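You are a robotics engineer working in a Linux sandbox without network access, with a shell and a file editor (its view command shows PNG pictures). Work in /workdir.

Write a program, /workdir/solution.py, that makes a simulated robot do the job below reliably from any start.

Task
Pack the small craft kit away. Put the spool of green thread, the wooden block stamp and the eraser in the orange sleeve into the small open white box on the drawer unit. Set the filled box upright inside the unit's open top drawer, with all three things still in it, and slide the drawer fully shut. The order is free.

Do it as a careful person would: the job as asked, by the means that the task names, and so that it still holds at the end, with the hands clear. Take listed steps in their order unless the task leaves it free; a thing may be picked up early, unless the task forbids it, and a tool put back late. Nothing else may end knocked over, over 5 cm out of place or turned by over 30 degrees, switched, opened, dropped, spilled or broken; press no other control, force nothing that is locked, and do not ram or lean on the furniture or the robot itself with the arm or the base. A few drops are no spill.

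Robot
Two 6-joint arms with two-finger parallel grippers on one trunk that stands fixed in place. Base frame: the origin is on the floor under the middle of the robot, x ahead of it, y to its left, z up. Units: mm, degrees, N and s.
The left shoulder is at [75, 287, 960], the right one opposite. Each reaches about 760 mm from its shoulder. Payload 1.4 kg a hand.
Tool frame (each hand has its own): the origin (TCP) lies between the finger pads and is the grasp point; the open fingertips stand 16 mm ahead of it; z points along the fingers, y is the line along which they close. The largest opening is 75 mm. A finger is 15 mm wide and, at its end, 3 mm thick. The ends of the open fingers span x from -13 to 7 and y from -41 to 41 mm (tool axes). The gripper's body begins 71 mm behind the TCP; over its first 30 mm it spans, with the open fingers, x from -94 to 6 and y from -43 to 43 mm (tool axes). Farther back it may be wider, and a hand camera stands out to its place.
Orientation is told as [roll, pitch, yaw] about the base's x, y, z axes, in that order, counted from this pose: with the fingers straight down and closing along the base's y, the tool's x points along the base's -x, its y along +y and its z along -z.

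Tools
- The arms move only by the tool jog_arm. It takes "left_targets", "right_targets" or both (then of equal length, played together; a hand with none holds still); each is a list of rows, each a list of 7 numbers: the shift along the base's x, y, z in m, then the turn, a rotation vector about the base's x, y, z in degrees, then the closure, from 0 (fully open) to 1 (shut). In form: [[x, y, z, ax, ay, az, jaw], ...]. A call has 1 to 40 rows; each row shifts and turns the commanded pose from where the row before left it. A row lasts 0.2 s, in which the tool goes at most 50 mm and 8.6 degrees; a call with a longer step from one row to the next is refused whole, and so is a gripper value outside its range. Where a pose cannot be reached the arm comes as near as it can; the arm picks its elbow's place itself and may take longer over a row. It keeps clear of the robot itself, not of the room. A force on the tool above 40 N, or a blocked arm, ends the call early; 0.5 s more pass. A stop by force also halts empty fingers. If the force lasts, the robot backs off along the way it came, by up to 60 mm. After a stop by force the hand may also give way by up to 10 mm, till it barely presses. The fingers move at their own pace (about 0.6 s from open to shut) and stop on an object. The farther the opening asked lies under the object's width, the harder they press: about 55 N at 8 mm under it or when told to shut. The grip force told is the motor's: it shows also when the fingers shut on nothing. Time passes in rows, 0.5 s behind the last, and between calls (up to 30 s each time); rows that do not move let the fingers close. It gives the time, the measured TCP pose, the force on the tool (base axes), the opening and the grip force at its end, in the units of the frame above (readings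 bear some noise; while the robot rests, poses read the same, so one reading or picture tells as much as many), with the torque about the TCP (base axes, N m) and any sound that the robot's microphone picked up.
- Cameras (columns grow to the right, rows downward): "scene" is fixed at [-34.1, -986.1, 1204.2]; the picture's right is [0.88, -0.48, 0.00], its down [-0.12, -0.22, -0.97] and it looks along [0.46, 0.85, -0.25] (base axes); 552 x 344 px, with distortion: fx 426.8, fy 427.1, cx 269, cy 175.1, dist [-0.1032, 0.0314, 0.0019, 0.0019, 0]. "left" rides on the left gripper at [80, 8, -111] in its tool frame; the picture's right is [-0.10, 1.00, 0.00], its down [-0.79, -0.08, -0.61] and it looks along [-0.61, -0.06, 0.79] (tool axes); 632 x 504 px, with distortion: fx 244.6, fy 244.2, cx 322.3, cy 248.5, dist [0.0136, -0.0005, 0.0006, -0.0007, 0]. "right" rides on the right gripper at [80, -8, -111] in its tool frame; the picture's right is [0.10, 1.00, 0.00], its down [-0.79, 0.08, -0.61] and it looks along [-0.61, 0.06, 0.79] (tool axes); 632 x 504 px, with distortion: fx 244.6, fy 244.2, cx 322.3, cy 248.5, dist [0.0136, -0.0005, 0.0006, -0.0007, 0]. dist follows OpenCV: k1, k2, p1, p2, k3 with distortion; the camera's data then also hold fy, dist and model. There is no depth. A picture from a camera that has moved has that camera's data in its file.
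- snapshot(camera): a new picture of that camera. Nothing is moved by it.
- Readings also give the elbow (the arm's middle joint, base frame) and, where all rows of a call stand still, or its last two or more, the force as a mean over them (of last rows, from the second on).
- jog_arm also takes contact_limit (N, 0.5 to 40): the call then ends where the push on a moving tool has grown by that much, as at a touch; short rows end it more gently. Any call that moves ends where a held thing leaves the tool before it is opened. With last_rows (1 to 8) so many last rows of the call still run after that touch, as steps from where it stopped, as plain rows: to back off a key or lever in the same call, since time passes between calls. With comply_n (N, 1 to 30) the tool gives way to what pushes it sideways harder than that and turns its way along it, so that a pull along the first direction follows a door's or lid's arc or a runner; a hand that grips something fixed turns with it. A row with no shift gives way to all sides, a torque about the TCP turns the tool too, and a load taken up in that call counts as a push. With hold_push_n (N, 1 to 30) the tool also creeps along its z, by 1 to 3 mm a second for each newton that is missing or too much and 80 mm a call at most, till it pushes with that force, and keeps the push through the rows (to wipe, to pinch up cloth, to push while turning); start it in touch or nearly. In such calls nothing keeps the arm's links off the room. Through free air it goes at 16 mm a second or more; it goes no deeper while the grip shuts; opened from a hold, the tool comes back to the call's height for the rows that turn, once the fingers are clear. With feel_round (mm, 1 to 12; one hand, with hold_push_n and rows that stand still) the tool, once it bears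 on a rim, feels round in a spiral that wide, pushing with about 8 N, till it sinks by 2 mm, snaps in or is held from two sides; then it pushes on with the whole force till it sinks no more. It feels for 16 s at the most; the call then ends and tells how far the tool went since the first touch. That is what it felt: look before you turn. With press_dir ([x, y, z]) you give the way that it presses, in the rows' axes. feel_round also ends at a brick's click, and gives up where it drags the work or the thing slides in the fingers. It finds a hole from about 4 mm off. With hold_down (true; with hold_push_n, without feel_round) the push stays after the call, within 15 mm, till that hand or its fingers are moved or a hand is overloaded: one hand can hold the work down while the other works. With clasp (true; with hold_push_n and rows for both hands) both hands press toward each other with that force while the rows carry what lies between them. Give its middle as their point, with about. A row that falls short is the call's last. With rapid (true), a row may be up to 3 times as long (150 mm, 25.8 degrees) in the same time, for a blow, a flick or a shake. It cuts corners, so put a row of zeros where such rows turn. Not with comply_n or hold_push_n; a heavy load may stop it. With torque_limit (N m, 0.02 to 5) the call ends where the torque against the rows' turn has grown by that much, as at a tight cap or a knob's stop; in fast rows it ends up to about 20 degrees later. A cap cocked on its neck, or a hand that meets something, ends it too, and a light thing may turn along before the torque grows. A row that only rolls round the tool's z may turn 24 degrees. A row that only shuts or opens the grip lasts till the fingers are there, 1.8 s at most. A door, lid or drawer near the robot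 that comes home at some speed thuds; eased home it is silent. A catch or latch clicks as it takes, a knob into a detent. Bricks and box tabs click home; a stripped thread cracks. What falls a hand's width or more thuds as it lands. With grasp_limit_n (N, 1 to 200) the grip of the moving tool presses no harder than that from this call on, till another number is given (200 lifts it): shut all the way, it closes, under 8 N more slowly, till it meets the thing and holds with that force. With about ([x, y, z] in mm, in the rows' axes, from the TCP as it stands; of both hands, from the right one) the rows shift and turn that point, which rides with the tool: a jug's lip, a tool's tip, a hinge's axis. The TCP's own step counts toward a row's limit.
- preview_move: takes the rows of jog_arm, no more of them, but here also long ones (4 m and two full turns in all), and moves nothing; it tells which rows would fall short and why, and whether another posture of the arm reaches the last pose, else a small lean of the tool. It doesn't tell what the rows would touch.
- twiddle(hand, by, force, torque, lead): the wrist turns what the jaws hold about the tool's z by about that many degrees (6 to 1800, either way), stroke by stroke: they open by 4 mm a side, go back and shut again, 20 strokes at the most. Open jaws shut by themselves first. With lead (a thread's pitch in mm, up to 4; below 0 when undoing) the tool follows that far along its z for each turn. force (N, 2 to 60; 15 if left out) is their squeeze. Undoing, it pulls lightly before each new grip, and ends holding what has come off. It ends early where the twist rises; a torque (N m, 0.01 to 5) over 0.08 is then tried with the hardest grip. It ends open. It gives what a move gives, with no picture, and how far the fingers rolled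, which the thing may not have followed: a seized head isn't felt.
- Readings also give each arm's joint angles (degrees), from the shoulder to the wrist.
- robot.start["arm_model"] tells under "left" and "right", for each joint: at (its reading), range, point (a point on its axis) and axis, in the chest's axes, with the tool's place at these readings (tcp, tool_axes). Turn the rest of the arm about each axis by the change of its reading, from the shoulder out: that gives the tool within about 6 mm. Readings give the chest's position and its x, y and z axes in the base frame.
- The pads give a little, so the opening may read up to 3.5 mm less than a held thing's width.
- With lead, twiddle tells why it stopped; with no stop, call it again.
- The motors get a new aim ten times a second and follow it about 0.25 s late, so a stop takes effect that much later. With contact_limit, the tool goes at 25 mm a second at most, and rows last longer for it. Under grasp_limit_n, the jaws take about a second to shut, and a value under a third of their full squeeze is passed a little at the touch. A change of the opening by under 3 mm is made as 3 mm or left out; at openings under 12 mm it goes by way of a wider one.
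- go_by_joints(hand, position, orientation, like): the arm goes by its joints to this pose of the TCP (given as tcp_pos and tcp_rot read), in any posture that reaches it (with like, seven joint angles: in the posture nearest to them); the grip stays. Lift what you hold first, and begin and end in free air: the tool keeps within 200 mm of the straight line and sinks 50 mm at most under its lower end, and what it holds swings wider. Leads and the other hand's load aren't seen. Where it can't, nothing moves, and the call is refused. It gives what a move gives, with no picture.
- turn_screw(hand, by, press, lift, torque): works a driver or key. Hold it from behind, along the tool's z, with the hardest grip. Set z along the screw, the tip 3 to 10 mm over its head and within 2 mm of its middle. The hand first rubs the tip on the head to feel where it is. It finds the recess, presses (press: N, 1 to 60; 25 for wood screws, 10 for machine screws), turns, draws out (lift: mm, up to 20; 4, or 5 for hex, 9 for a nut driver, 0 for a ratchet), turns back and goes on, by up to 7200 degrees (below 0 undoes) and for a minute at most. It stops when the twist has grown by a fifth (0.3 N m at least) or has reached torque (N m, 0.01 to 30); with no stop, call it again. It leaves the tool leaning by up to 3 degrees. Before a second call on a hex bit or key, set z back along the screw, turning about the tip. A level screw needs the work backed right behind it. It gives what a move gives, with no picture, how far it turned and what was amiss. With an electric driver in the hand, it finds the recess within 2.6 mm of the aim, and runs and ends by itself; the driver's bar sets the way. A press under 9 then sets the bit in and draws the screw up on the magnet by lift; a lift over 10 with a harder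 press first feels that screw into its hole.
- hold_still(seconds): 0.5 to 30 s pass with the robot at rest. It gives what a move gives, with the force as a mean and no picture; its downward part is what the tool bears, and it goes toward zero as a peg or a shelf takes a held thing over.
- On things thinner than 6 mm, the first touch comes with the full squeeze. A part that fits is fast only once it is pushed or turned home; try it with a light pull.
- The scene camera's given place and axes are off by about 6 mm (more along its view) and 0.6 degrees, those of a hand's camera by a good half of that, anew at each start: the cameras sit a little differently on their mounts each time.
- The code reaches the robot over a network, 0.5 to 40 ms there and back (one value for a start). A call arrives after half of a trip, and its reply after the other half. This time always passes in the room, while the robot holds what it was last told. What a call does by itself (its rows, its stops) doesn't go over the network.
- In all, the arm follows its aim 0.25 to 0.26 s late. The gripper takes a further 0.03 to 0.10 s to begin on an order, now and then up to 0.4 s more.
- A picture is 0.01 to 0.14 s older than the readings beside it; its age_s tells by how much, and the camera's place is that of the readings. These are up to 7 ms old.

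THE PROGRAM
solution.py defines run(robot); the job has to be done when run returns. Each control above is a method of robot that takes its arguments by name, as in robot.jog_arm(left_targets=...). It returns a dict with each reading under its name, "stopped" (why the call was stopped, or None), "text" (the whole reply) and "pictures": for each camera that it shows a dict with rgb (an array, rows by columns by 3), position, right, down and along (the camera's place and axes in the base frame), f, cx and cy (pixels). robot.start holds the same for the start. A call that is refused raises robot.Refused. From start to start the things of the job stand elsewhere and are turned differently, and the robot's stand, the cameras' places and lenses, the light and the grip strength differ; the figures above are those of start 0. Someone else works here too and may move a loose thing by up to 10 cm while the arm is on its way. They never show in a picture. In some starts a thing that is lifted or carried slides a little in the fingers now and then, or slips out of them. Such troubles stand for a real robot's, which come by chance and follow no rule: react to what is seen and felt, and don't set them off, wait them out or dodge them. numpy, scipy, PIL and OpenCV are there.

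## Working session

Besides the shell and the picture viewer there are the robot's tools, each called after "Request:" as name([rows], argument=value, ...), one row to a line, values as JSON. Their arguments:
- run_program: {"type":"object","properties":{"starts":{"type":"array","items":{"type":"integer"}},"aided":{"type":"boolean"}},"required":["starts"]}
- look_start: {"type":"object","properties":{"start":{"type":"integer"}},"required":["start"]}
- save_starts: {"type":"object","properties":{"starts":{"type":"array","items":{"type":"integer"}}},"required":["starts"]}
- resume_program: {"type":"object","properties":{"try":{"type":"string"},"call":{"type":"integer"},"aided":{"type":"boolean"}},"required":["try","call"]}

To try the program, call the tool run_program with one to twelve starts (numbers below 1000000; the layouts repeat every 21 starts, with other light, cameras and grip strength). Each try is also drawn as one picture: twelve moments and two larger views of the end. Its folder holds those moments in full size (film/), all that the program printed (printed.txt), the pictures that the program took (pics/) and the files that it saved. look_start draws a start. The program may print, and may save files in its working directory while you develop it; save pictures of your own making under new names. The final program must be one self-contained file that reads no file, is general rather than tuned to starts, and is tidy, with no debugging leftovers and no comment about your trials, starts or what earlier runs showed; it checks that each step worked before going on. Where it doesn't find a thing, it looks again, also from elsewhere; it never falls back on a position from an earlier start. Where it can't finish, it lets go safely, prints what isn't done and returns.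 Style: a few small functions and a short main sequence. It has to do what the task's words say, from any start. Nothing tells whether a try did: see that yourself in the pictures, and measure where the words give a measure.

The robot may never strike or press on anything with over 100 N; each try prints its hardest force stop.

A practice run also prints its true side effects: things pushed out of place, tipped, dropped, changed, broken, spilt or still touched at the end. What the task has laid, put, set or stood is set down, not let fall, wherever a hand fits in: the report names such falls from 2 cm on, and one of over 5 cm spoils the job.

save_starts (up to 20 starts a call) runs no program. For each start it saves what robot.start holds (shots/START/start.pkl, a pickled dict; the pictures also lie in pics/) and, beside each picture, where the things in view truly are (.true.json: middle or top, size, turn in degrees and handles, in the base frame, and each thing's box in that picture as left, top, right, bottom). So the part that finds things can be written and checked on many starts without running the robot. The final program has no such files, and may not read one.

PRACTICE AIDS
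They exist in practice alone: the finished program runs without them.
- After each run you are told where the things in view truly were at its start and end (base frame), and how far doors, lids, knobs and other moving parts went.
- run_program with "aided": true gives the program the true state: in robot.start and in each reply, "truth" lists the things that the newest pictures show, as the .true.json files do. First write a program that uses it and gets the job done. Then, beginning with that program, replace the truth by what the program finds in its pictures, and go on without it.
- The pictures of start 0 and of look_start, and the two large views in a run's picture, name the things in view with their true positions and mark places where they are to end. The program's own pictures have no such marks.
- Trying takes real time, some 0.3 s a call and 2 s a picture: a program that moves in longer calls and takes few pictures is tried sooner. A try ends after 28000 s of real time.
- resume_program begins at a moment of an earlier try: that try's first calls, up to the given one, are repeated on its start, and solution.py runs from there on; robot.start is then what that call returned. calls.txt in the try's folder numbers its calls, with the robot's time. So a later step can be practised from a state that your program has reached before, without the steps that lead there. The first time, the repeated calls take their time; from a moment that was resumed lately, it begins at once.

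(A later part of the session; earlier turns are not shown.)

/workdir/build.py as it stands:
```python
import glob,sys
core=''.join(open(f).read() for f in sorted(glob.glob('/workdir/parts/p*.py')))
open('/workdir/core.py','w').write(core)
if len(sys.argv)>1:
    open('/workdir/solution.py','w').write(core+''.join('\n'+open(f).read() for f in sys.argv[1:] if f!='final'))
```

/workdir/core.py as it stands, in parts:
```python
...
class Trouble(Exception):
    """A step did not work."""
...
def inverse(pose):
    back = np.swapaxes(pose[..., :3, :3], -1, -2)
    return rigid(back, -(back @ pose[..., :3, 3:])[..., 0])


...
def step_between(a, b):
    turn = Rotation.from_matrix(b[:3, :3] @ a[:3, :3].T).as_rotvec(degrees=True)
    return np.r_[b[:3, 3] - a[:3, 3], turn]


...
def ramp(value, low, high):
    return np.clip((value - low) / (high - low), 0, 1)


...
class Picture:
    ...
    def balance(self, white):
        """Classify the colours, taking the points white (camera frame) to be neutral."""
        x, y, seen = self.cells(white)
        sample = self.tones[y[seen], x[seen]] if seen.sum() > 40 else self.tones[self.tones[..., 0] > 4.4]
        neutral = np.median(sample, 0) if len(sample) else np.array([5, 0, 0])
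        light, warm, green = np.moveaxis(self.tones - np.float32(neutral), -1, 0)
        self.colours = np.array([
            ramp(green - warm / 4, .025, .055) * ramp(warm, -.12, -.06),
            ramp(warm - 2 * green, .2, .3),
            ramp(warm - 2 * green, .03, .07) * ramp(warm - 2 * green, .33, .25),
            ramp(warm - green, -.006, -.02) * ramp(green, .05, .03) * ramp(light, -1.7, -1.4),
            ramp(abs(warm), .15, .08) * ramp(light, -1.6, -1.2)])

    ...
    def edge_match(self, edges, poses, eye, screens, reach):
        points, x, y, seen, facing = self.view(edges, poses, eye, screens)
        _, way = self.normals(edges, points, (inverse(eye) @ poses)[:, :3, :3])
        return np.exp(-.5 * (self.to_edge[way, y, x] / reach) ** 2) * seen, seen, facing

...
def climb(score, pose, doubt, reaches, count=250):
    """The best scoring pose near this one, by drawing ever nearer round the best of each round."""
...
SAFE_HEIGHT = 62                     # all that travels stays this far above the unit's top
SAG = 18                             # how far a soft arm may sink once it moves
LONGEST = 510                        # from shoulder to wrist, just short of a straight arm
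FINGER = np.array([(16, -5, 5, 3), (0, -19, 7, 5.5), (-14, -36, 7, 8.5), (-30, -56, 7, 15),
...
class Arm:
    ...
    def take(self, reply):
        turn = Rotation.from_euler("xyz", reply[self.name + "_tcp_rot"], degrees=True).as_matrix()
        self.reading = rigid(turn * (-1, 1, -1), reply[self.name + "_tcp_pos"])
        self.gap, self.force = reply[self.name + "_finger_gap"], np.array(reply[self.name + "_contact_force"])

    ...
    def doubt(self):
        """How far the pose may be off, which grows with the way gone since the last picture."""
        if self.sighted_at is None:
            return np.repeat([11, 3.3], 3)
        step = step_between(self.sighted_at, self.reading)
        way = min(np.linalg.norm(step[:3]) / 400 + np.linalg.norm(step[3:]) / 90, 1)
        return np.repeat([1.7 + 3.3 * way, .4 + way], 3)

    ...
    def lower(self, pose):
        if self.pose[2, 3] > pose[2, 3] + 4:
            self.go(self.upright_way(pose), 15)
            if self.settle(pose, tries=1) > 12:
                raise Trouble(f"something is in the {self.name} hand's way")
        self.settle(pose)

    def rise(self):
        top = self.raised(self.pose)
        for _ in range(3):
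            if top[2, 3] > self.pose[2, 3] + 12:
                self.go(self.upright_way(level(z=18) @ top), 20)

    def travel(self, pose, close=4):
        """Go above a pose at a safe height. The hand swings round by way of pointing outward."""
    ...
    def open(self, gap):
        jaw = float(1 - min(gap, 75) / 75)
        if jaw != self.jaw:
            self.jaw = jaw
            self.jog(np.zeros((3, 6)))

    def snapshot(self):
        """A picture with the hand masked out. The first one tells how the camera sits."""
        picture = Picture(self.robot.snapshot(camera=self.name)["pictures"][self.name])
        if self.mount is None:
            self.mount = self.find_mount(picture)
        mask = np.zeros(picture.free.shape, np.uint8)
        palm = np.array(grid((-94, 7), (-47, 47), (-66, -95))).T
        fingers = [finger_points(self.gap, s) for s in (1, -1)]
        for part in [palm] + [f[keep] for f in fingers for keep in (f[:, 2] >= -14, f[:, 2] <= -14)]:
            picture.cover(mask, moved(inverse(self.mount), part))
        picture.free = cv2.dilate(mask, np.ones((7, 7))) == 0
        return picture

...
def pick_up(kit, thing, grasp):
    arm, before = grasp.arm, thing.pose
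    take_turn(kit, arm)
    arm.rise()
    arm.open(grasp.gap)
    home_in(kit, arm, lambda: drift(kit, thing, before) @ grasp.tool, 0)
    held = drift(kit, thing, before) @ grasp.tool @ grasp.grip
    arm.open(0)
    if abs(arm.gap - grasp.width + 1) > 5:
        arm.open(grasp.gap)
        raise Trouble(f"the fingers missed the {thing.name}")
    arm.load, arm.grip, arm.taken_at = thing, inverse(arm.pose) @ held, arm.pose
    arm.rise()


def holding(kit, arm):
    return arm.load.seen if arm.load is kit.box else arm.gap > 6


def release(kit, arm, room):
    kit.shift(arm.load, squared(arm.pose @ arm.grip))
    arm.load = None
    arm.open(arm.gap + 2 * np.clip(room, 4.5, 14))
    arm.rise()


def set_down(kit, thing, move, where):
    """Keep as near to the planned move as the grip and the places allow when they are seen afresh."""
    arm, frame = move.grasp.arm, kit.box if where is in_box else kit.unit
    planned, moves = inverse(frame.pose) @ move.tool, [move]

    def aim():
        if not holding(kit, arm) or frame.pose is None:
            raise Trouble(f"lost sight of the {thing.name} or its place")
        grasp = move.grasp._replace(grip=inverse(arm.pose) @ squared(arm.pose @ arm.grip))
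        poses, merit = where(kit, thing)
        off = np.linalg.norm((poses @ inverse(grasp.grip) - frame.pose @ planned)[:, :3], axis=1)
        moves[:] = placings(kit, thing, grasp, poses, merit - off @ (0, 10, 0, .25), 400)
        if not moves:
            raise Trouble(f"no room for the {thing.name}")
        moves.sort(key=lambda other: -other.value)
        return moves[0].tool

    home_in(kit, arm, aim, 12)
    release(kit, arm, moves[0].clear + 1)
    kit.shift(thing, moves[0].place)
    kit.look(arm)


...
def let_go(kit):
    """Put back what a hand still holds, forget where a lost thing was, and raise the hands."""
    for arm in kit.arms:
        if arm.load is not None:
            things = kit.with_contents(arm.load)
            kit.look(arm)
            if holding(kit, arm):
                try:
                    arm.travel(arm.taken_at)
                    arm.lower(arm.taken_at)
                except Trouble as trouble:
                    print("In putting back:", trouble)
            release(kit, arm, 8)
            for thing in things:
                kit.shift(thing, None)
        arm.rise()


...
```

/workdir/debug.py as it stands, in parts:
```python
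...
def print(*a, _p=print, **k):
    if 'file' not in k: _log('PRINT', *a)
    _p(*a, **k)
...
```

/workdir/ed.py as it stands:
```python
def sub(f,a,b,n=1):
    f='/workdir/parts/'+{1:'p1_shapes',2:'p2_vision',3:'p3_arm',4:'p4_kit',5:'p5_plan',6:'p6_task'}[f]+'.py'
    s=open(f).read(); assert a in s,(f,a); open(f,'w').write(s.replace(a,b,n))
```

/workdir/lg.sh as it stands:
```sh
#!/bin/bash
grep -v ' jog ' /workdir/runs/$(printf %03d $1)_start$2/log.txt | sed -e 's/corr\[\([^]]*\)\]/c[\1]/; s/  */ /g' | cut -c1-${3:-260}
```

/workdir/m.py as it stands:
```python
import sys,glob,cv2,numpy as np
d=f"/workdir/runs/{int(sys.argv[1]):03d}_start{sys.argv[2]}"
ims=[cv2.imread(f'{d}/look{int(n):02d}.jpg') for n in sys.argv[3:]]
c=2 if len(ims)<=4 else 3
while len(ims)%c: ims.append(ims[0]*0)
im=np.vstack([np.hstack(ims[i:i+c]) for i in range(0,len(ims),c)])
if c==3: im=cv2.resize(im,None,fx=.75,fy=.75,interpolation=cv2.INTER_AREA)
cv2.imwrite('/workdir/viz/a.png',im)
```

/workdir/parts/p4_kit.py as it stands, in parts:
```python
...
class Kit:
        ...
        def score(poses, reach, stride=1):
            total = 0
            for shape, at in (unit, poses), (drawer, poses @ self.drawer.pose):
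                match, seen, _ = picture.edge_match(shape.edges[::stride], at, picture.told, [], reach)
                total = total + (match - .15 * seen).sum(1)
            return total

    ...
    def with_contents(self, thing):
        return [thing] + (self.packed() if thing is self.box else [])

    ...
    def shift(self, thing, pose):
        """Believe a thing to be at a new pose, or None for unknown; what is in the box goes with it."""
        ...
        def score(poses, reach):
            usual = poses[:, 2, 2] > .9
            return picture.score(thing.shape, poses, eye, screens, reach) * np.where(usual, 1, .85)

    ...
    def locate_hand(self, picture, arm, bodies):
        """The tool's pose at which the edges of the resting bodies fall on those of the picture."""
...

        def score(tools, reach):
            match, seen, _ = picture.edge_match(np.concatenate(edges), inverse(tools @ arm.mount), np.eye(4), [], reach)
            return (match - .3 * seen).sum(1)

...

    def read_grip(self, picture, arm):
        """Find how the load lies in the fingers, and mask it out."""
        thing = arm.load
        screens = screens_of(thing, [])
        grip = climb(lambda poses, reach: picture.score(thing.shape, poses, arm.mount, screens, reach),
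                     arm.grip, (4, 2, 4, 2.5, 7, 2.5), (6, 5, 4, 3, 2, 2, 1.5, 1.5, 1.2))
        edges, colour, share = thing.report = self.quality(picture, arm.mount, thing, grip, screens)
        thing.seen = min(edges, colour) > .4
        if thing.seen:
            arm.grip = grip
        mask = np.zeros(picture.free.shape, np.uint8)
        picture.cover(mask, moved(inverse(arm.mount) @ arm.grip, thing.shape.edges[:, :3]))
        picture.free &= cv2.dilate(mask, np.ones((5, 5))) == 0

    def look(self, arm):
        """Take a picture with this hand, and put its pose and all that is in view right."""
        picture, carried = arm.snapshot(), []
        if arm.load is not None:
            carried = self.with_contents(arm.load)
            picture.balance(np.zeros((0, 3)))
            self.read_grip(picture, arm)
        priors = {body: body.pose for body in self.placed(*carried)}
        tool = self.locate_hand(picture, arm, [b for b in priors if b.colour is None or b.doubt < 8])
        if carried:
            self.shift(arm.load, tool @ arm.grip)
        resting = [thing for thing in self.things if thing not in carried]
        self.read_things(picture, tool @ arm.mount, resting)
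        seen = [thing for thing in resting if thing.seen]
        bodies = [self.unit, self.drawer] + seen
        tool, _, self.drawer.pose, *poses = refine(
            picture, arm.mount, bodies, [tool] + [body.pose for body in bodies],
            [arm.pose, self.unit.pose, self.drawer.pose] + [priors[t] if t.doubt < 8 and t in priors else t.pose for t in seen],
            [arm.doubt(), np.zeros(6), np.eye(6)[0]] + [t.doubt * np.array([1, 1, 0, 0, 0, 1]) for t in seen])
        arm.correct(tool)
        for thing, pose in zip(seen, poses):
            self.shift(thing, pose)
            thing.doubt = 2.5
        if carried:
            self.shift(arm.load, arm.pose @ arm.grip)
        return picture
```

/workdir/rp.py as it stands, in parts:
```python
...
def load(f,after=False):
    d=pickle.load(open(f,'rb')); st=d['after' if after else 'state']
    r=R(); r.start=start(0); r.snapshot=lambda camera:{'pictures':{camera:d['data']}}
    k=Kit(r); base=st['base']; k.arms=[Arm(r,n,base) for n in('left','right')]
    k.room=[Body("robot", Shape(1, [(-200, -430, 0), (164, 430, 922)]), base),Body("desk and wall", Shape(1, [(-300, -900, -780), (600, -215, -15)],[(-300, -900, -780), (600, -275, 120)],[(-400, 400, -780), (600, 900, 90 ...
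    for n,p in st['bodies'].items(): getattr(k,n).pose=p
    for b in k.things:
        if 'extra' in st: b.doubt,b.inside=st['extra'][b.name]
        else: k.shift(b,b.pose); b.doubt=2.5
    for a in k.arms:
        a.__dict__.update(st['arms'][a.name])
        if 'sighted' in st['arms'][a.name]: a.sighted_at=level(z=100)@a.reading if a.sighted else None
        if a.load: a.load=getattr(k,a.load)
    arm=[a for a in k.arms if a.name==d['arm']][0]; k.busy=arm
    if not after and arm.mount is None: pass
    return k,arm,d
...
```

```bash
cd /workdir && cat > /tmp/jd.py <<'E'
from rp import *
import sys
for p in sys.argv[1:]:
  last={}
  for f in sorted(glob.glob(f'runs/{p}/look*.pkl'))[:48]:
    k,arm,d=load(f,True); T=d['U']@arm.pose; Rd=arm.reading
    q,L=lib0.ik(arm.name,Rd[:3,3],Rd[:3,:3]); qt,_=lib0.ik(arm.name,T[:3,3],T[:3,:3])
    loc=np.r_[Rd[:3,:3].T@step_between(Rd,T)[:3],Rd[:3,:3].T@step_between(Rd,T)[3:]]
    print(f[-6:-4],arm.name[0],'q',np.round(q).astype(int),'dq',np.round(qt-q,1),'L%.0f'%L,'tool',np.round(loc,1),arm.load.name if arm.load else '')
E
python /tmp/jd.py 009_start0 | cut -c1-170
```

```text
01 r q [24 18 85 36  0  1] dq [-0.7  0.5 -0.8  1.3  1.3 -1.5] L420 tool [ 2.5 -2.9  0.3 -0.9  1.  -1. ] 
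02 r q [ 28  63  36  61 -17  41] dq [-0.7  1.4 -2.5  2.   0.7 -1.7] L506 tool [-1.  -5.6  2.7  0.3  1.1 -1.3] 
03 r q [ 29  64  49  47 -17  41] dq [-0.8  1.7 -2.9  2.3  0.8 -1.4] L492 tool [-1.8 -5.3  3.8  0.4  1.3 -1. ] 
04 r q [15 46 68 43 -8 13] dq [-0.5  1.4 -1.9  1.6  1.1 -1.2] L459 tool [ 1.  -2.2  3.8 -0.6  1.3 -0.9] stamp
05 r q [14 48 76 33 -7 11] dq [-0.7  1.4 -1.7  0.9  1.3 -1.7] L443 tool [-0.6 -2.9  5.3 -0.9  0.9 -1.1] stamp
06 r q [14 43 69 45 -7 13] dq [-0.6  1.2 -1.4  1.2  1.1 -1.4] L458 tool [ 0.9 -3.1  3.6 -0.6  1.2 -1. ] 
07 r q [21 74 29 16 -6  3] dq [ -0.8   7.6 -14.8   8.5   1.4  -1.4] L512 tool [ 4.9 -7.2  5.1 -0.6  1.4 -1.1] 
08 r q [26 31 77 31 -1  2] dq [-0.7  0.7 -0.8  1.3  1.2 -1.6] L438 tool [ 3.1 -4.5  1.6 -0.7  1.1 -1.1] 
09 r q [22 76 28 16 -6  3] dq [-0.5  4.4 -8.4  5.4  1.5 -1.5] L512 tool [ 5.8 -3.1  3.5 -1.   1.4 -1.4] 
10 r q [25 32 77 30 -2  2] dq [-0.9  0.7 -0.8  1.2  1.2 -1.5] L439 tool [ 3.5 -6.1  2.3 -0.5  1.2 -0.8] 
11 r q [22 76 27 17 -7  4] dq [-0.5  3.6 -6.8  4.4  1.3 -1.4] L513 tool [ 4.6 -3.2  2.9 -0.9  1.2 -1.2] 
12 r q [22 78 35  6 -7  5] dq [-0.4  2.7 -5.   3.7  0.2 -1.2] L508 tool [ 6.1 -5.4  3.6  0.2  1.5 -1.1] 
13 r q [ 24  42  87 -10   5  -3] dq [-0.6  1.  -1.4  1.8  0.9 -1.4] L413 tool [ 5.2 -4.9  2.6 -0.5  1.4 -1. ] box
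14 r q [ 24  49  91 -20   5  -2] dq [-0.5  1.2 -1.9  2.1  1.  -1.6] L404 tool [ 4.6 -3.8  3.9 -0.6  1.3 -1.2] box
15 r q [ 24  42  88 -11   4  -2] dq [-0.5  0.7 -1.1  1.9  1.3 -1.6] L411 tool [ 5.4 -2.7  1.4 -0.9  1.4 -1.2] 
16 r q [14 37 85 29 -9 18] dq [-0.5  1.1 -1.6  1.4  1.1 -1.5] L420 tool [-0.2 -1.9  2.7 -0.6  1.1 -1.2] 
17 r q [ 15  43  90  18 -10  18] dq [-0.6  1.2 -2.1  2.   1.  -1.4] L407 tool [-0.8 -3.   2.8 -0.3  1.3 -1. ] 
18 r q [30 69 28 54 -2  1] dq [ -0.8   5.7 -11.1   6.9   0.8  -1.6] L512 tool [ 3.2 -7.   2.  -0.4  1.5 -1. ] stamp
19 r q [30 69 37 45 -1  0] dq [-0.6  2.6 -4.4  3.3  0.7 -1.5] L506 tool [ 3.9 -4.7  3.7 -0.5  1.4 -1.1] stamp
20 r q [30 67 25 58 -2  0] dq [ -0.6   5.2 -10.1   6.1   0.9  -1.5] L514 tool [ 3.6 -4.7  2.3 -0.6  1.3 -1. ] 
21 r q [16 61 53 15  0  0] dq [-0.6  1.6 -2.8  2.5  1.4 -1.6] L486 tool [ 3.5 -3.8  3.  -1.   1.3 -1.2] 
22 r q [16 65 56  8  0  0] dq [-0.6  1.5 -2.5  2.3  1.4 -1.8] L482 tool [ 4.6 -3.9  3.5 -1.   1.3 -1.4] 
23 r q [16 61 47 22  0  0] dq [-0.7  4.4 -8.4  5.7  1.6 -1.5] L495 tool [ 1.4 -4.9  6.4 -1.1  1.7 -1. ] spool
24 r q [25 31 77 30 -1  1] dq [-0.9  1.2 -1.8  2.1  1.4 -1.8] L440 tool [ 2.3 -5.5  2.1 -0.8  1.4 -1.1] 
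25 r q [16 66 41 27  0  0] dq [-0.4  3.1 -5.8  4.   1.  -1.2] L502 tool [ 2.5 -2.6  3.9 -0.8  1.3 -0.9] 
26 r q [16 68 47 20  1 -1] dq [-0.8  0.5  0.1  0.5  1.5 -1.6] L495 tool [ 7.6 -5.6  2.4 -1.   1.  -1. ] 
27 l q [-29  26  74  38   0   0] dq [ 1.6  2.7 -3.7  4.3 -1.1 -0.3] L446 tool [ 6.6 10.4  5.3  0.1  3.3 -1.5] 
28 r q [ 16  66  44  17 -19  14] dq [-0.9  2.7 -5.1  3.8  1.8 -1.5] L499 tool [ 2.7 -5.6  6.4 -0.8  1.7 -1.4] 
29 r q [ 16  69  51   6 -19  14] dq [-0.9  1.6 -2.5  1.9  1.8 -2. ] L489 tool [ 3.5 -5.9  6.2 -0.8  1.3 -1.8] 
30 r q [30 57 60  7  0  1] dq [-0.7  1.2 -1.9  2.1  1.3 -1.7] L474 tool [ 5.  -5.6  2.9 -0.7  1.4 -1.3] spool
31 r q [30 60 65 -1 -1  1] dq [-0.5  1.6 -2.3  2.1  1.  -1.6] L465 tool [ 5.5 -4.8  4.7 -0.5  1.3 -1.3] spool
32 r q [30 56 64  6  0  0] dq [-0.5  1.4 -2.   2.   0.8 -1.4] L468 tool [ 5.9 -4.2  4.  -0.5  1.4 -1.1] 
33 r q [30 52 46 45  0  1] dq [-0.4  1.8 -3.1  2.7  0.6 -1.3] L495 tool [ 2.7 -3.4  2.5 -0.4  1.4 -1. ] 
34 l q [-32  61  41  56  31 -56] dq [ 1.4  5.  -8.5  6.2 -0.8  0.2] L502 tool [-2.1  8.8 12.4 -2.3  1.9  0.4] 
35 l q [-33  65  44  50  31 -57] dq [ 1.5  4.9 -8.1  5.9 -0.8  0.1] L499 tool [-2.   9.1 14.3 -2.4  2.   0.2] 
36 l q [-33  64  25  70  31 -56] dq [  0.9   7.2 -11.4  10.4  -1.1  -1.1] L514 tool [12.6 15.6 12.7 -4.4  3.9  1.4] box
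37 l q [-30  39  66  31   1   1] dq [ 1.2  2.6 -3.1  3.6 -1.2 -0.6] L463 tool [10.5  7.9  7.9  0.4  3.1 -1.4] 
38 l q [-20  49  58  23   1   1] dq [ 1.1  3.7 -5.3  4.6 -1.3 -0.7] L478 tool [10.   7.   9.8  0.5  3.  -1.3] 
39 l q [-10  62  49  15 -26  22] dq [  0.5   6.2 -11.1   8.2  -0.4  -1.1] L492 tool [11.1  4.5  8.1  1.   2.6 -2.8] 
40 l q [-10  67  57   3 -27  22] dq [ 0.4  5.2 -9.9  8.3 -0.4 -1. ] L480 tool [10.   3.7  7.7  1.2  2.8 -2.9] 
41 l q [-22  62  47  35 -43  46] dq [  0.8   5.7 -10.1   8.1  -0.8  -0.8] L495 tool [11.   2.6  0.7  1.8  1.3 -3.9] eraser
42 l q [-22  62  47  35 -43  46] dq [  0.8   5.7 -10.1   8.1  -0.9  -0.7] L495 tool [11.1  2.2  1.   1.9  1.3 -3.8] eraser
43 l q [-29  37  71  30   0   0] dq [ 1.2  3.4 -4.9  5.  -0.8 -0.6] L454 tool [ 7.9  8.6  7.9  0.   3.5 -1.5] 
44 l q [-11  67  43  16 -23  19] dq [  0.8   9.2 -17.8  12.6  -1.3  -0.9] L499 tool [10.5  5.6  5.8  1.7  3.  -2.9] 
45 l q [-11  70  52   3 -22  18] dq [  0.6   6.3 -12.2   9.5  -0.6  -0.8] L487 tool [10.   5.2  8.2  1.2  3.  -2.5] 
46 l q [-23  55  63  20 -36  35] dq [ 1.3  3.9 -7.   7.3 -0.8 -0.4] L470 tool [13.   6.9 -1.6  1.5  2.3 -3.7] eraser
47 l q [-23  55  63  20 -36  35] dq [ 1.2  3.8 -6.8  7.  -0.7 -0.5] L470 tool [12.8  6.4 -1.   1.5  2.2 -3.6] eraser
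48 l q [-30  36  71  29   1   0] dq [ 1.2  3.5 -5.1  5.2 -0.7 -0.6] L453 tool [ 7.6  9.2  8.  -0.1  3.6 -1.4] 
```

```bash
cd /workdir && python - <<'E'
from ed import sub
sub(2,'''            ramp(green - warm / 4, .025, .055) * ramp(warm, -.12, -.06),
            ramp(warm - 2 * green, .2, .3),
            ramp(warm - 2 * green, .03, .07) * ramp(warm - 2 * green, .33, .25),''','''            ramp(green - warm / 4, .035, .065) * ramp(warm, -.12, -.06),
            ramp(warm - 4 * green, .22, .3),
            ramp(warm - green, .025, .055) * ramp(warm - 4 * green, .29, .22),''')
sub(3,'''        """A picture with the hand masked out. The first one tells how the camera sits."""
''','''        """A picture taken at rest, with the hand masked out. The first one tells how the camera sits."""
        self.take(self.robot.hold_still(seconds=.5))
''')
s=open('parts/p4_kit.py').read()
a=s.index('        def score(tools, reach):\n            match, seen, _ = picture.edge_match(np.concat'); b=s.index('    def read_grip(')
s=s[:a]+'''        def score(tools, reach, chance=.3):
            match, seen, _ = picture.edge_match(np.concatenate(edges), inverse(tools @ arm.mount), np.eye(4), [], reach)
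            return (match - chance * seen).sum(1)

        doubt = arm.doubt()
        tries = [climb(score, tool, doubt, (6, 5, 4, 3, 2, 2, 1.5, 1.5), 300) for _ in range(2)]
        if arm.sighted_at is None or score(np.array(tries), 1.5, .5).max() < 0:
            wide = [climb(score, tool, WIDE_DOUBT, (12, 10, 8, 6, 5, 4, 3, 3, 2, 2, 1.5, 1.5), 300) for _ in range(4)]
            if score(np.array(wide), 1.5).max() > score(np.array(tries), 1.5).max() + 10:
                tries, doubt = wide, WIDE_DOUBT
        return tries[score(np.array(tries), 1.5).argmax()], doubt

'''+s[b:]
s=s.replace("tool = self.locate_hand(","tool, doubt = self.locate_hand(").replace("[arm.doubt(), np.zeros(6)","[doubt, np.zeros(6)")
open('parts/p4_kit.py','w').write(s)
sub(3,"return np.repeat([11, 3.3], 3)","return WIDE_DOUBT")
sub(3,"LONGEST = 510 ","WIDE_DOUBT = np.repeat([11, 3.3], 3)  # of a hand's pose by the readings alone\nLONGEST = 510 ")
sub(6,"if abs(arm.gap - grasp.width + 1) > 5:","if not .4 * grasp.width < arm.gap < grasp.width + 5:")
sub(6,'''def holding(kit, arm):
    return arm.load.seen if arm.load is kit.box else arm.gap > 6


''','')
sub(6,'''        if not holding(kit, arm) or frame.pose is None:
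            raise Trouble(f"lost sight of the {thing.name} or its place")''','''        if arm.gap < EMPTY or frame.pose is None:
            raise Trouble(f"the {thing.name} or its place is gone")''')
sub(6,'''            things = kit.with_contents(arm.load)
            kit.look(arm)
            if holding(kit, arm):
                try:
                    arm.travel(arm.taken_at)
                    arm.lower(arm.taken_at)
                except Trouble as trouble:
                    print("In putting back:", trouble)
            release(kit, arm, 8)
            for thing in things:
                kit.shift(thing, None)
        arm.rise()''','''            thing = arm.load
            arm.rest()
            lost = arm.gap < EMPTY
            if not lost:
                try:
                    arm.travel(arm.taken_at)
                    kit.look(arm)
                    arm.lower(arm.taken_at)
                except Trouble as trouble:
                    print("In putting back:", trouble)
                    lost = True
            release(kit, arm, 8)
            if lost:
                kit.shift(thing, None)
        arm.rise()''')
sub(3,'''        self.take(self.robot.hold_still(seconds=.5))
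''','''        self.rest()
''')
sub(3,'''    def snapshot(self):''','''    def rest(self):
        self.take(self.robot.hold_still(seconds=.5))

    def snapshot(self):''')
sub(3,"SAG = 18 ","EMPTY = 1.2                          # fingers that shut farther than this hold nothing\nSAG = 18 ")
sub(6,'''    kit.shift(thing, moves[0].place)
''','''    kit.shift(thing, moves[0].place)
    thing.doubt = 4
''')
s=open('rp.py').read()
s=s.replace("    arm=[a for a","    for a in k.arms: a.rest=lambda:None\n    arm=[a for a")
open('rp.py','w').write(s)
E
python build.py debug.py; python rp.py 9 0 36 26 & python rp.py 9 14 51 52 53; wait
```

```text
009_start0/look36 1.5s [-10.7   6.7 -16.    1.5   2.6  -0.1] box+[9 8 6]e(3,3,-0 y0) sta-e(6,3,-1 y0) era-e(-149,-147,70 y-10) spo-e(4,3,-1 y0) dr-242
009_start0/look26 1.9s [-0.4 -2.6 -1.3  0.1  0.1 -0.1] box+[8 7 4]e(5,2,0 y2) sta-e(5,-0,-0 y2) era-e(3,1,-0 y1) spo-[5 9 6]None dr-242
009_start14/look51 6.7s [ 2.  -1.4 -0.3 -1.3  0.2 -0.9] box+[8 7 9]e(1,2,0 y0) sta-[6 4 10]None era+[8 9 10]e(1,-1,-1 y-2) spo+[7 9 8]e(3,-3,-2 y0) dr-233
009_start14/look52 2.6s [-0.1 -2.9  1.  -0.1  0.3 -0.4] box+[9 8 8]e(1,4,0 y-0) sta-[5 3 8]None era+[7 9 10]e(2,0,-1 y-1) spo+[7 7 6]e(2,-2,-2 y0) dr-233
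009_start14/look53 2.1s [ 0.9  0.8  0.4  0.4 -0.3  0.6] box+[9 8 5]e(1,2,0 y0) sta-[4 3 5]None era-e(2,-2,-1 y-0) spo+[7 9 5]e(1,-1,-2 y0) dr-233
```

Request:
run_program(starts=[0,14], aided=true)

```text
start 0: the program ran to its end; ended at 413 s after 290 calls; force stops 0; side effects: none; picture: runs/010_start0/film.png
truly, at the start (base frame, mm): thread spool middle [699.0, -114.0, 801.0], turned -1.0 degrees; storage box middle [733.0, -1.0, 802.0], turned -165.0 degrees; wood block stamp middle [562.0, -57.0, 793.0], turned -13.0 degrees; eraser middle [708.0, 125.0, 786.0], turned -43.0 degrees; top craft drawer unit drawer inside top [491.0, -30.0, 649.0], turned -90.0 degrees; top craft drawer unit drawer middle [408.0, -30.0, 680.0], slid to 240.0 (shut 0.0, open 335.0); punch plunger middle [409.0, -380.0, 800.0], slid to -0.0 (shut 0.0, open 16.0); punch lever middle [441.0, -380.0, 808.0], turned to -9.0 degrees (shut -9.0, open 2.0); circle punch middle [441.0, -380.0, 784.0], turned -90.0 degrees
truly, at the end (base frame, mm): thread spool middle [629.0, -106.0, 674.0], turned -84.0 degrees; storage box middle [614.0, -73.0, 671.0], turned 89.0 degrees; wood block stamp middle [614.0, -42.0, 666.0], turned -91.0 degrees; eraser middle [613.0, -60.0, 686.0], turned -92.0 degrees; top craft drawer unit drawer middle [630.0, -30.0, 680.0], slid to 18.1 (shut 0.0, open 335.0); punch plunger middle [409.0, -380.0, 800.0], slid to -0.0 (shut 0.0, open 16.0); punch lever middle [441.0, -380.0, 808.0], turned to -9.0 degrees (shut -9.0, open 2.0); circle punch middle [441.0, -380.0, 784.0], turned -90.0 degrees; orange card strip middle [425.0, -590.0, 760.0], its own corners [[357.0, -619.0, 760.0], [497.0, -606.0, 760.0], [493.0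, -562.0, 760.0], [353.0, -574.0, 760.0]], 100% lying open; press crank middle [599.0, -535.0, 863.0], turned to 0.0 degrees (shut 0.0, open 360.0)
truly, parts that move: top craft drawer unit drawer slides from 0 (shut) to 335 (open) mm: 240 at the start, 18.1 to 240 on the way, 18.1 at the end; punch plunger slides from 0 (shut) to 16 (open) mm: -0 at the start, -0 to -0 on the way, -0 at the end; punch lever turns from -9 (shut) to 2 (open) degrees: -9 at the start, -9 to -9 on the way, -9 at the end; press crank turns from 0 (shut) to 360 (open) degrees: 0 at the start, 0 to 0 on the way, 0 at the end; press roller turns from 0 (shut) to 360 (open) degrees: 0 at the start, 0 to 0 on the way, 0 at the end; second craft drawer unit drawer slides from 0 (shut) to 335 (open) mm: 0 at the start, 0 to 0 on the way, 0 at the end; stapler arm turns from 0 (shut) to 9 (open) degrees: -0 at the start, -0 to -0 on the way, -0 at the end; third craft drawer unit drawer slides from 0 (shut) to 335 (open) mm: 0 at the start, 0 to 0 on the way, 0 at the end

start 14: the program crashed; ended at 300 s after 231 calls; force stops 0; side effects: none; picture: runs/010_start14/film.png
truly, at the start (base frame, mm): thread spool middle [683.0, 355.0, 801.0], turned -54.0 degrees; storage box middle [520.0, 324.0, 802.0], turned -20.0 degrees; wood block stamp middle [548.0, 165.0, 793.0], turned 85.0 degrees; eraser middle [475.0, 478.0, 786.0], turned -69.0 degrees; top craft drawer unit drawer inside top [404.0, 220.0, 649.0], turned -45.0 degrees; top craft drawer unit drawer middle [345.0, 161.0, 680.0], slid to 240.0 (shut 0.0, open 335.0); punch plunger middle [593.0, -86.0, 800.0], slid to -0.0 (shut 0.0, open 16.0); punch lever middle [616.0, -63.0, 808.0], turned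 to -9.0 degrees (shut -9.0, open 2.0); circle punch middle [616.0, -63.0, 784.0], turned -45.0 degrees; orange card strip middle [753.0, -223.0, 760.0], its own corners [[725.0, -291.0, 760.0], [815.0, -184.0, 760.0], [781.0, -155.0, 760.0], [691.0, -262.0, 760.0]], 100% lying open
truly, at the end (base frame, mm): thread spool middle [456.0, 415.0, 805.0], turned -47.0 degrees; storage box middle [418.0, 395.0, 802.0], turned 15.0 degrees; wood block stamp middle [396.0, 379.0, 797.0], turned -164.0 degrees; eraser middle [519.0, 557.0, 786.0], turned -73.0 degrees; top craft drawer unit drawer inside top [404.0, 220.0, 649.0], turned -45.0 degrees; top craft drawer unit drawer middle [345.0, 161.0, 680.0], slid to 240.0 (shut 0.0, open 335.0); punch plunger middle [593.0, -86.0, 800.0], slid to -0.0 (shut 0.0, open 16.0); punch lever middle [616.0, -63.0, 808.0], turned to -9.0 degrees (shut -9.0, open 2.0); circle punch middle [616.0, -63.0, 784.0], turned -45.0 degrees; second craft drawer unit drawer middle [515.0, 331.0, 557.0], slid to 0.0 (shut 0.0, open 335.0); orange card strip middle [753.0, -223.0, 760.0], its own corners [[725.0, -291.0, 760.0], [815.0, -184.0, 760.0], [781.0, -155.0, 760.0], [691.0, -262.0, 760.0]], 100% lying open
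truly, parts that move: top craft drawer unit drawer slides from 0 (shut) to 335 (open) mm: 240 at the start, 240 to 240 on the way, 240 at the end; punch plunger slides from 0 (shut) to 16 (open) mm: -0 at the start, -0 to -0 on the way, -0 at the end; punch lever turns from -9 (shut) to 2 (open) degrees: -9 at the start, -9 to -9 on the way, -9 at the end; second craft drawer unit drawer slides from 0 (shut) to 335 (open) mm: 0 at the start, 0 to 0 on the way, 0 at the end; stapler arm turns from 0 (shut) to 9 (open) degrees: -0 at the start, -0 to -0 on the way, -0 at the end; press roller turns from 0 (shut) to 360 (open) degrees: 0 at the start, 0 to 0 on the way, 0 at the end; press crank turns from 0 (shut) to 360 (open) degrees: 0 at the start, 0 to 0 on the way, 0 at the end; third craft drawer unit drawer slides from 0 (shut) to 335 (open) mm: 0 at the start, 0 to 0 on the way, 0 at the end
Starting afresh: the eraser lies elsewhere now
Starting afresh: something is in the left hand's way
Starting afresh: no way to pack the eraser
Starting afresh: no way to pack the eraser
Starting afresh: no way to pack the eraser
Starting afresh: no way to pack the eraser
Starting afresh: no way to pack the eraser
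Starting afresh: no way to pack the eraser
Starting afresh: no way to pack the eraser
Starting afresh: no way to pack the eraser
Starting afresh: no way to pack the eraser
Traceback (most recent call last):
  File "solution.py", line 1410, in run
    try: _run(_Rob(robot))
         ~~~~^^^^^^^^^^^^^
  File "solution.py", line 1329, in run
    persist(kit, pack, 16, [])
    ~~~~~~~^^^^^^^^^^^^^^^^^^^
  File "solution.py", line 1323, in persist
    raise Trouble("too many attempts")
<run_path>.Trouble: too many attempts
```

```bash
cd /workdir && grep -E 'CARRY|PRINT' runs/010_start0/log.txt; tail -22 runs/010_start0/log.txt | cut -c1-230; ./lg.sh 10 14 | grep -v lower | sed -n '14,24p'; grep -B6 -A3 'something is in' runs/010_start14/log.txt | cut -c1-250;  grep -E 'CARRY' runs/010_start14/log.txt
```

```text
[   10|  14] CARRY stamp nearer right from (28,-27,17 t25 h-14) w32 gap60 g0 to (31,-160,17 t25 h0) v-1 c10
[   50|  70] CARRY eraser nearer left from (176,160,13 t60 h-42) w22 gap50 g-1 to (33,-76,13 t60 h0) v-4 c10
[  110| 149] CARRY box nearer left from (189,79,36 t60 h2) w3 gap42 g-7 to (43,97,36 t60 h30) v-19 c33
[  157| 216] CARRY spool in_box right from (166,-84,35 t50 h6) w28 gap56 g-2 to (94,83,38 t50 h43) v-1 c11
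[  211| 281] CARRY stamp in_box right from (28,-163,17 t30 h1) w32 gap60 g0 to (48,41,20 t30 h31) v-3 c7
[  258| 349] CARRY eraser in_box right from (33,-77,16 t40 h0) w22 gap50 g-0 to (48,43,46 t40 h30) v-2 c10
[  307| 415] CARRY box in_drawer left from (43,97,34 t35 h30) w3 gap31 g-0 to (-89,-40,-97 t35 h-90) v-0 c27
[  362| 491]   #269 jog l n1 d[-1.5  2.3 -2.6] r1 -> [438.7 -80.4 691.4] F[-3.6  2.8  2.5] gap 2.4 
[  362| 491]  lower to (-89,-40,-99 t33 h-91) left [-1.5  2.2 -2.2  0.4  0.2  0.1]
[  364| 492]   #270 jog l n3 d[0. 0. 0.] r0 -> [438.6 -79.7 690.5] F[-3.9  1.9  3.4] gap 30.4 
[  366| 494]   #271 jog l n10 d[  0.   -0.  194.4] r0 -> [433.1 -71.6 865.3] F[ 4.5 -3.5 -2.6] gap 30.4 
[  367| 497] LOOK 38 l (-95,-33,77 t31 h-91) corr[-1.9  0.4  0.2  0.1  0.1 -0.1] box+[9 8 5](-137,-44,-108 y89)e(1,-1,1 y0) sta+[7 8 4](-145,-21,-115 y89)e(-6,-9,-1 y-0) era+[8 10 7](-141,-32,-95 y88)e(-1,-2,-1 y0) spo+[8 8 9](-12
[  370| 499]   #274 jog l n3 d[0. 0. 0.] r0 -> [433.2 -71.5 865.6] F[ 1.3 -1.  -0.8] gap 74.4 
[  374| 503]   #275 jog l n17 d[-42.2 -12.2   0.9] r47 -> [394.7 -84.  880. ] F[-7.6  9.4 -1.5] gap 74.4 
[  375| 507] LOOK 39 l (-130,-44,95 t11 h-46) corr[ 3.1  0.8  2.9 -0.2 -0.3  0.6] box+[9 8 8](-140,-45,-108 y90)e(-2,-2,1 y1) sta+[7 6 9](-139,-13,-115 y88)e(0,-1,-1 y-1) era+[8 9 10](-140,-32,-95 y88)e(0,-2,-1 y0) spo+[7 6 9](-12
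[  379| 511]   #278 jog l n3 d[0. 0. 0.] r0 -> [394.6 -83.9 879.5] F[-3.1  3.3 -0.9] gap 0.0 
[  388| 518]   #279 jog l n40 d[-157.   192.1  -15.6] r129 -> [239.  107.8 860.6] F[ 5.1 -2.  -0.4] gap 0.0 
[  389| 521] LOOK 40 l (-289,146,78 t20 h79) corr[-0.3  0.6  2.8 -0.5 -0.  -0.6] box+[8 7 7](-139,-45,-108 y90)e(-1,-2,1 y1) sta+[7 8 6](-137,-13,-115 y89)e(2,-1,-1 y0) era+[8 9 10](-139,-33,-95 y88)e(1,-3,-1 y0) spo+[8 8 8](-123,
[  391| 523]   #282 jog l n1 d[-1.1 -0.2  0.5] r1 -> [239.1 107.1 861.3] F[ 2.7 -0.4 -0.4] gap 0.0 
[  394| 525]   #283 jog l n12 d[  -1.6    0.7 -104.4] r0 -> [236.7 106.9 757.8] F[-0.5 -0.2  3.2] gap 0.0 
[  395| 526]   #284 jog l n1 d[ 0.8  0.9 -0.9] r1 -> [235.1 109.1 755.9] F[-3.2  0.7  3.4] gap 0.0 
[  396| 527]   #285 jog l n1 d[ 2.4 -1.3  1. ] r0 -> [237.8 107.6 757.2] F[-1.9  0.3  1.2] gap 0.0 
[  396| 527]  lower to (-290,145,-25 t20 h80) left [-0.3  0.2 -0.3 -0.2 -0.1 -0.1]
[  401| 535]   #286 jog l n23 d[231.7  -3.3  -0.3] r1 -> [441.4 106.4 757.1] F[-9.8  1.7  4.5] gap 0.0 
[  404| 540]   #287 jog l n16 d[60.5 -2.6 -0.2] r6 -> [498.9 104.9 757.5] F[-5.3  2.2  3.9] gap 0.0 
[  405| 541]   #288 jog l n2 d[-25.    0.4   0. ] r0 -> [498.1 103.  758.3] F[3.7 0.7 2.7] gap 0.0 
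[  407| 543]   #289 jog l n7 d[  0.    0.  120.5] r0 -> [503.2 101.2 867.7] F[ 3.3 -0.4 -2.2] gap 0.0 
[  412| 546]   #290 jog l n23 d[-224.   173.8  150.2] r81 -> [ 282.   272.6 1024.1] F[-1.1  0.4 -0.6] gap 0.0 
[  412| 546] END
[ 102| 137] CARRY eraser in_box left from (198,137,17 t25 h-113) w22 gap50 g0 to (93,18,47 t25 h-62) v-1 c9
[ 110| 146] LOOK 12 l (202,137,78 t24 h-113) c[ 4.2 0.6 -0.8 0.5 -0.1 0.3] box+[8 7 4](112,-1,22 y118)e(3,-3,0 y-0) sta+[7 9 3](93,17,16 y118)e(4,-6,-1 y-2) era+[8 9 7](296,143,6 y64)e(8,0,0 y-1) spo+[7 8 6](131,-29,24 y130)e(4,-10,-1 y0) dr-239
[ 110| 146] PRINT Starting afresh: the eraser lies elsewhere now
[ 110| 146] CARRY eraser in_box left from (294,138,16 t40 h64) w22 gap50 g-1 to (92,18,46 t40 h-62) v-2 c10
[ 124| 159] LOOK 13 l (301,136,76 t40 h65) c[ 4.3 -2.4 -4.5 -1.2 -2.4 1.4] box-(112,-1,22 y118)e(3,-3,0 y-0) sta-(93,17,16 y118)e(4,-6,-1 y-2) era+[7 9 10](294,141,6 y66)e(6,-1,0 y1) spo-(131,-29,24 y130)e(4,-10,-1 y0) dr-239
[ 133| 167] LOOK 14 l (290,135,17 t40 h66) c[-0.7 -2.3 0.3 -0.3 -0.7 0.2] box-(112,-1,22 y118)e(3,-3,0 y-0) sta-(93,17,16 y118)e(4,-6,-1 y-2) era+[8 9 10](295,142,6 y66)e(7,-1,0 y1) spo-(131,-29,24 y130)e(4,-10,-1 y0) dr-239
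[ 149| 190] LOOK 15 l (83,19,80 t38 h-64) c[-9.4 0.7 3.1 0.5 3.2 -2.3] box+[8 7 7](111,-2,22 y118)e(2,-4,0 y-0) sta+[7 9 4](91,17,16 y120)e(2,-6,-1 y0) era+[5 7 5](83,16,68 y117)e(-1,-0,-1 y2) spo+[7 9 5](131,-28,24 y130)e(4,-9,-1 y0) dr-239
[ 157| 203] LOOK 16 l (97,11,64 t39 h-61) c[ 0.1 -0.3 0.5 -0.3 -0.2 -0.1] box+[8 7 7](111,-2,22 y118)e(2,-4,0 y-0) sta-(91,17,16 y121)e(2,-6,-1 y2) era-[6 2 7](97,8,52 y120)e(-2,0,-1 y2) spo+[7 9 3](130,-27,24 y130)e(3,-7,-1 y0) dr-239
[ 160| 207] PRINT Starting afresh: something is in the left hand's way
[ 174| 226] LOOK 17 l (282,143,83 t42 h68) c[ 1.5 -2.8 -2.2 0.3 -2.9 1.2] box-(111,-2,22 y118)e(10,-18,0 y-1) sta-(91,17,16 y121)e(11,-19,-1 y-0) era+[5 7 6](283,146,69 y70 L11)e(-3,-7,-1 y3) spo-(130,-27,24 y130)e(1,-11,-1 y0) dr-239
[ 183| 236] CARRY box nearer left from (152,25,35 t25 h-62) w3 gap31 g0 to (113,162,35 t25 h-30) v0 c27
[  156| 199]   #111 jog l n1 d[-6.5 -0.7 -3.6] r2 -> [491.8 326.2 843.4] F[1.7 1.1 2.3] gap 20.5 
[  156| 199]  lower to (93,16,60 t38 h-61) left [-4.   4.8 -3.3  1.1  1.   0. ]
[  157| 203] LOOK 16 l (97,11,64 t39 h-61) corr[ 0.1 -0.3  0.5 -0.3 -0.2 -0.1] box+[8 7 7](111,-2,22 y118)e(2,-4,0 y-0) sta-(91,17,16 y121)e(2,-6,-1 y2) era-[6 2 7](97,8,52 y120)e(-2,0,-1 y2) spo+[7 9 3](130,-27,24 y130)e(3,-7,-1 y0) dr-239
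[  159| 206]   #114 jog l n2 d[ -7.2   0.5 -15.9] r0 -> [496.2 327.  840.8] F[-1.  -0.4  7.7] gap 20.5 
[  160| 207]   #115 jog l n2 d[-11.6  -0.2 -13.4] r3 -> [496.6 327.4 839.7] F[-1.   0.1 11.1] gap 20.5 
[  160| 207]  lower to (92,17,48 t39 h-61) left [ -8.8   8.2 -12.3   1.9   2.3  -0. ]
[  160| 207] PRINT Starting afresh: something is in the left hand's way
[  162| 210]   #117 jog l n3 d[ 0.   0.  42.2] r0 -> [454.3 322.8 833.3] F[ 3.7  0.2 -2.7] gap 20.5 
[  164| 212]   #118 jog l n5 d[42.5  4.6 48.4] r11 -> [491.8 328.3 877.2] F[-1.1  0.6 -4.1] gap 20.5 
[  171| 221]   #119 jog l n32 d[ 33.3 221.9 -14.6] r127 -> [528.7 550.5 866.4] F[ 1.8  0.5 -1.2] gap 20.5 
[    7|  15] CARRY spool in_box left from (252,-99,31 t40 h-30) w28 gap56 g-0 to (136,-30,34 t40 h-58) v1 c12
[   50|  68] CARRY stamp in_box left from (26,-136,17 t25 h-140) w32 gap60 g0 to (105,20,20 t25 h-65) v1 c9
[  102| 137] CARRY eraser in_box left from (198,137,17 t25 h-113) w22 gap50 g0 to (93,18,47 t25 h-62) v-1 c9
[  110| 146] CARRY eraser in_box left from (294,138,16 t40 h64) w22 gap50 g-1 to (92,18,46 t40 h-62) v-2 c10
[  183| 236] CARRY box nearer left from (152,25,35 t25 h-62) w3 gap31 g0 to (113,162,35 t25 h-30) v0 c27
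[  227| 299] CARRY box nearer left from (111,164,35 t25 h-30) w3 gap31 g0 to (153,142,35 t25 h-30) v0 c27
[  264| 353] CARRY box nearer left from (153,142,35 t25 h-30) w3 gap31 g0 to (113,162,35 t25 h-30) v0 c27
```

View /workdir/runs/010_start0/film.png

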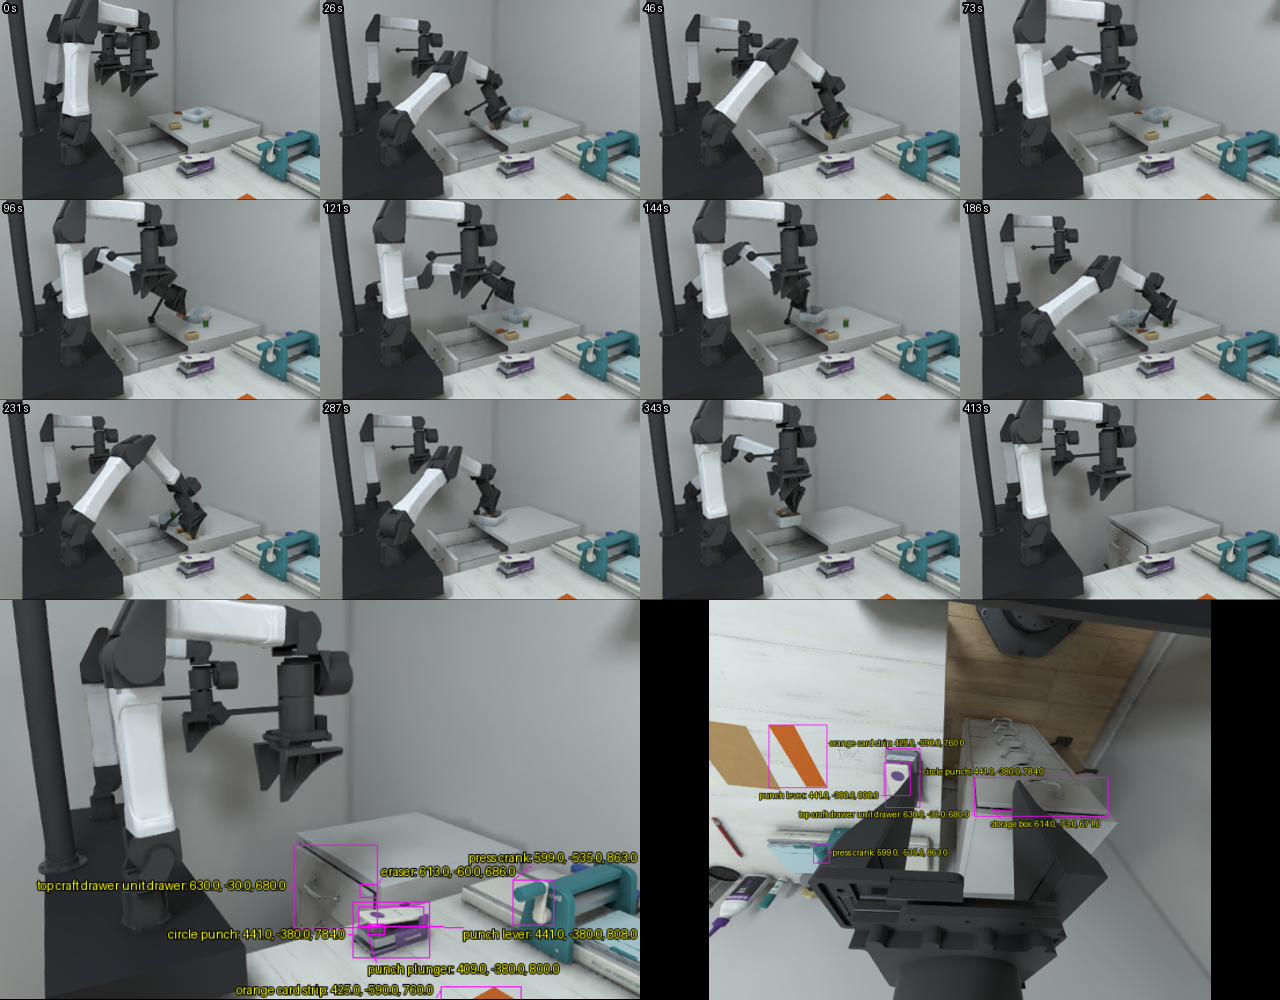

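```bash
cd /workdir && ./lg.sh 10 14 | sed -n '8,22p'; python m.py 10 14 6 9 10 11 15 16
```

```text
[ 43| 53] lower to (136,-29,50 t37 h-60) left [-0. 0.5 0.8 0. 0.1 0.1]
[ 44| 57] LOOK 5 l (136,-30,49 t37 h-60) c[ 0.1 -0.6 0.4 0.1 -0. -0.1] box+[8 7 6](117,-5,22 y115)e(2,4,0 y-0) sta+[7 10 10](23,-139,14 y41)e(-0,2,0 y1) era-(194,134,6 y66)e(1,1,0 y-0) spo+[8 9 6](138,-36,37 y130)e(3,-3,-1 y0) dr-240
[ 47| 60] lower to (135,-29,37 t37 h-60) left [-0.3 -0.5 -0.6 -0.1 0.3 -0.2]
[ 50| 66] LOOK 6 l (132,-26,85 t36 h-60) c[-0.7 -0.3 -0.4 0. 0. 0.1] box+[9 8 6](117,-5,22 y115)e(2,3,0 y-0) sta+[8 10 10](23,-139,14 y40)e(-0,2,0 y0) era-(194,134,6 y66)e(1,1,0 y-0) spo+[8 9 10](135,-31,24 y130)e(2,1,-1 y0) dr-240
[ 50| 68] CARRY stamp in_box left from (26,-136,17 t25 h-140) w32 gap60 g0 to (105,20,20 t25 h-65) v1 c9
[ 63| 80] LOOK 7 l (32,-130,78 t22 h-138) c[ 5.9 4.8 2.7 1.7 -1.9 1.4] box-(117,-5,22 y115)e(2,3,0 y-0) sta+[8 6 10](22,-141,14 y40)e(-1,-0,0 y-0) era-(194,134,6 y66)e(1,1,0 y-0) spo-(135,-31,24 y130)e(2,1,-1 y0) dr-240
[ 71| 86] lower to (26,-138,17 t25 h-140) left [-1.6 1.1 -1.7 0.3 0.2 -0.1]
[ 72| 90] LOOK 8 l (25,-142,18 t25 h-140) c[-2. -3.1 -1.2 0.2 0.3 -0.3] box-(117,-5,22 y115)e(2,3,0 y-0) sta+[8 10 10](22,-142,14 y39)e(-1,-2,0 y-1) era-(194,134,6 y66)e(1,1,0 y-0) spo-(135,-31,24 y130)e(2,1,-1 y0) dr-240
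[ 75| 93] lower to (26,-140,17 t25 h-141) left [ 0.1 1.8 -0.9 0.5 0.1 -0.1]
[ 86| 111] LOOK 9 l (98,19,77 t26 h-68) c[-5.5 -0.6 -1.1 -1.6 0.5 -0.1] box+[8 7 6](118,-6,22 y115)e(2,2,0 y0) sta+[8 9 5](99,17,74 y116)e(2,1,1 y1) era-[6 5 3](194,134,6 y66)e(1,1,0 y-0) spo-(135,-32,24 y130)e(2,-0,-1 y0) dr-240
[ 92| 120] lower to (100,15,31 t26 h-68) left [-0.6 0.5 0.2 -0.1 -0.2 0.2]
[ 93| 124] LOOK 10 l (102,15,32 t26 h-68) c[ 1.6 0.5 0.7 -0.1 0.1 0.4] box+[8 7 4](118,-7,22 y116)e(2,1,0 y1) sta+[4 5 4](104,10,30 y115)e(2,-1,2 y1) era-(194,134,6 y66)e(1,1,0 y-0) spo+[7 9 3](135,-32,24 y130)e(2,-1,-1 y0) dr-240
[ 98| 130] lower to (101,16,19 t26 h-68) left [-2.4 2.1 -2.7 0.4 0.8 -0.2]
[ 102| 136] LOOK 11 l (87,25,73 t23 h-69) c[ 1.6 -2. 1.4 0.8 -0. -0.4] box+[8 7 7](113,0,22 y118)e(4,-2,0 y-0) sta+[7 9 6](93,17,16 y118)e(4,-5,-1 y-2) era+[7 6 4](196,133,6 y67)e(3,1,0 y1) spo+[7 9 5](135,-32,24 y130)e(8,-12,-1 y0) dr-239
[ 102| 137] CARRY eraser in_box left from (198,137,17 t25 h-113) w22 gap50 g0 to (93,18,47 t25 h-62) v-1 c9
```

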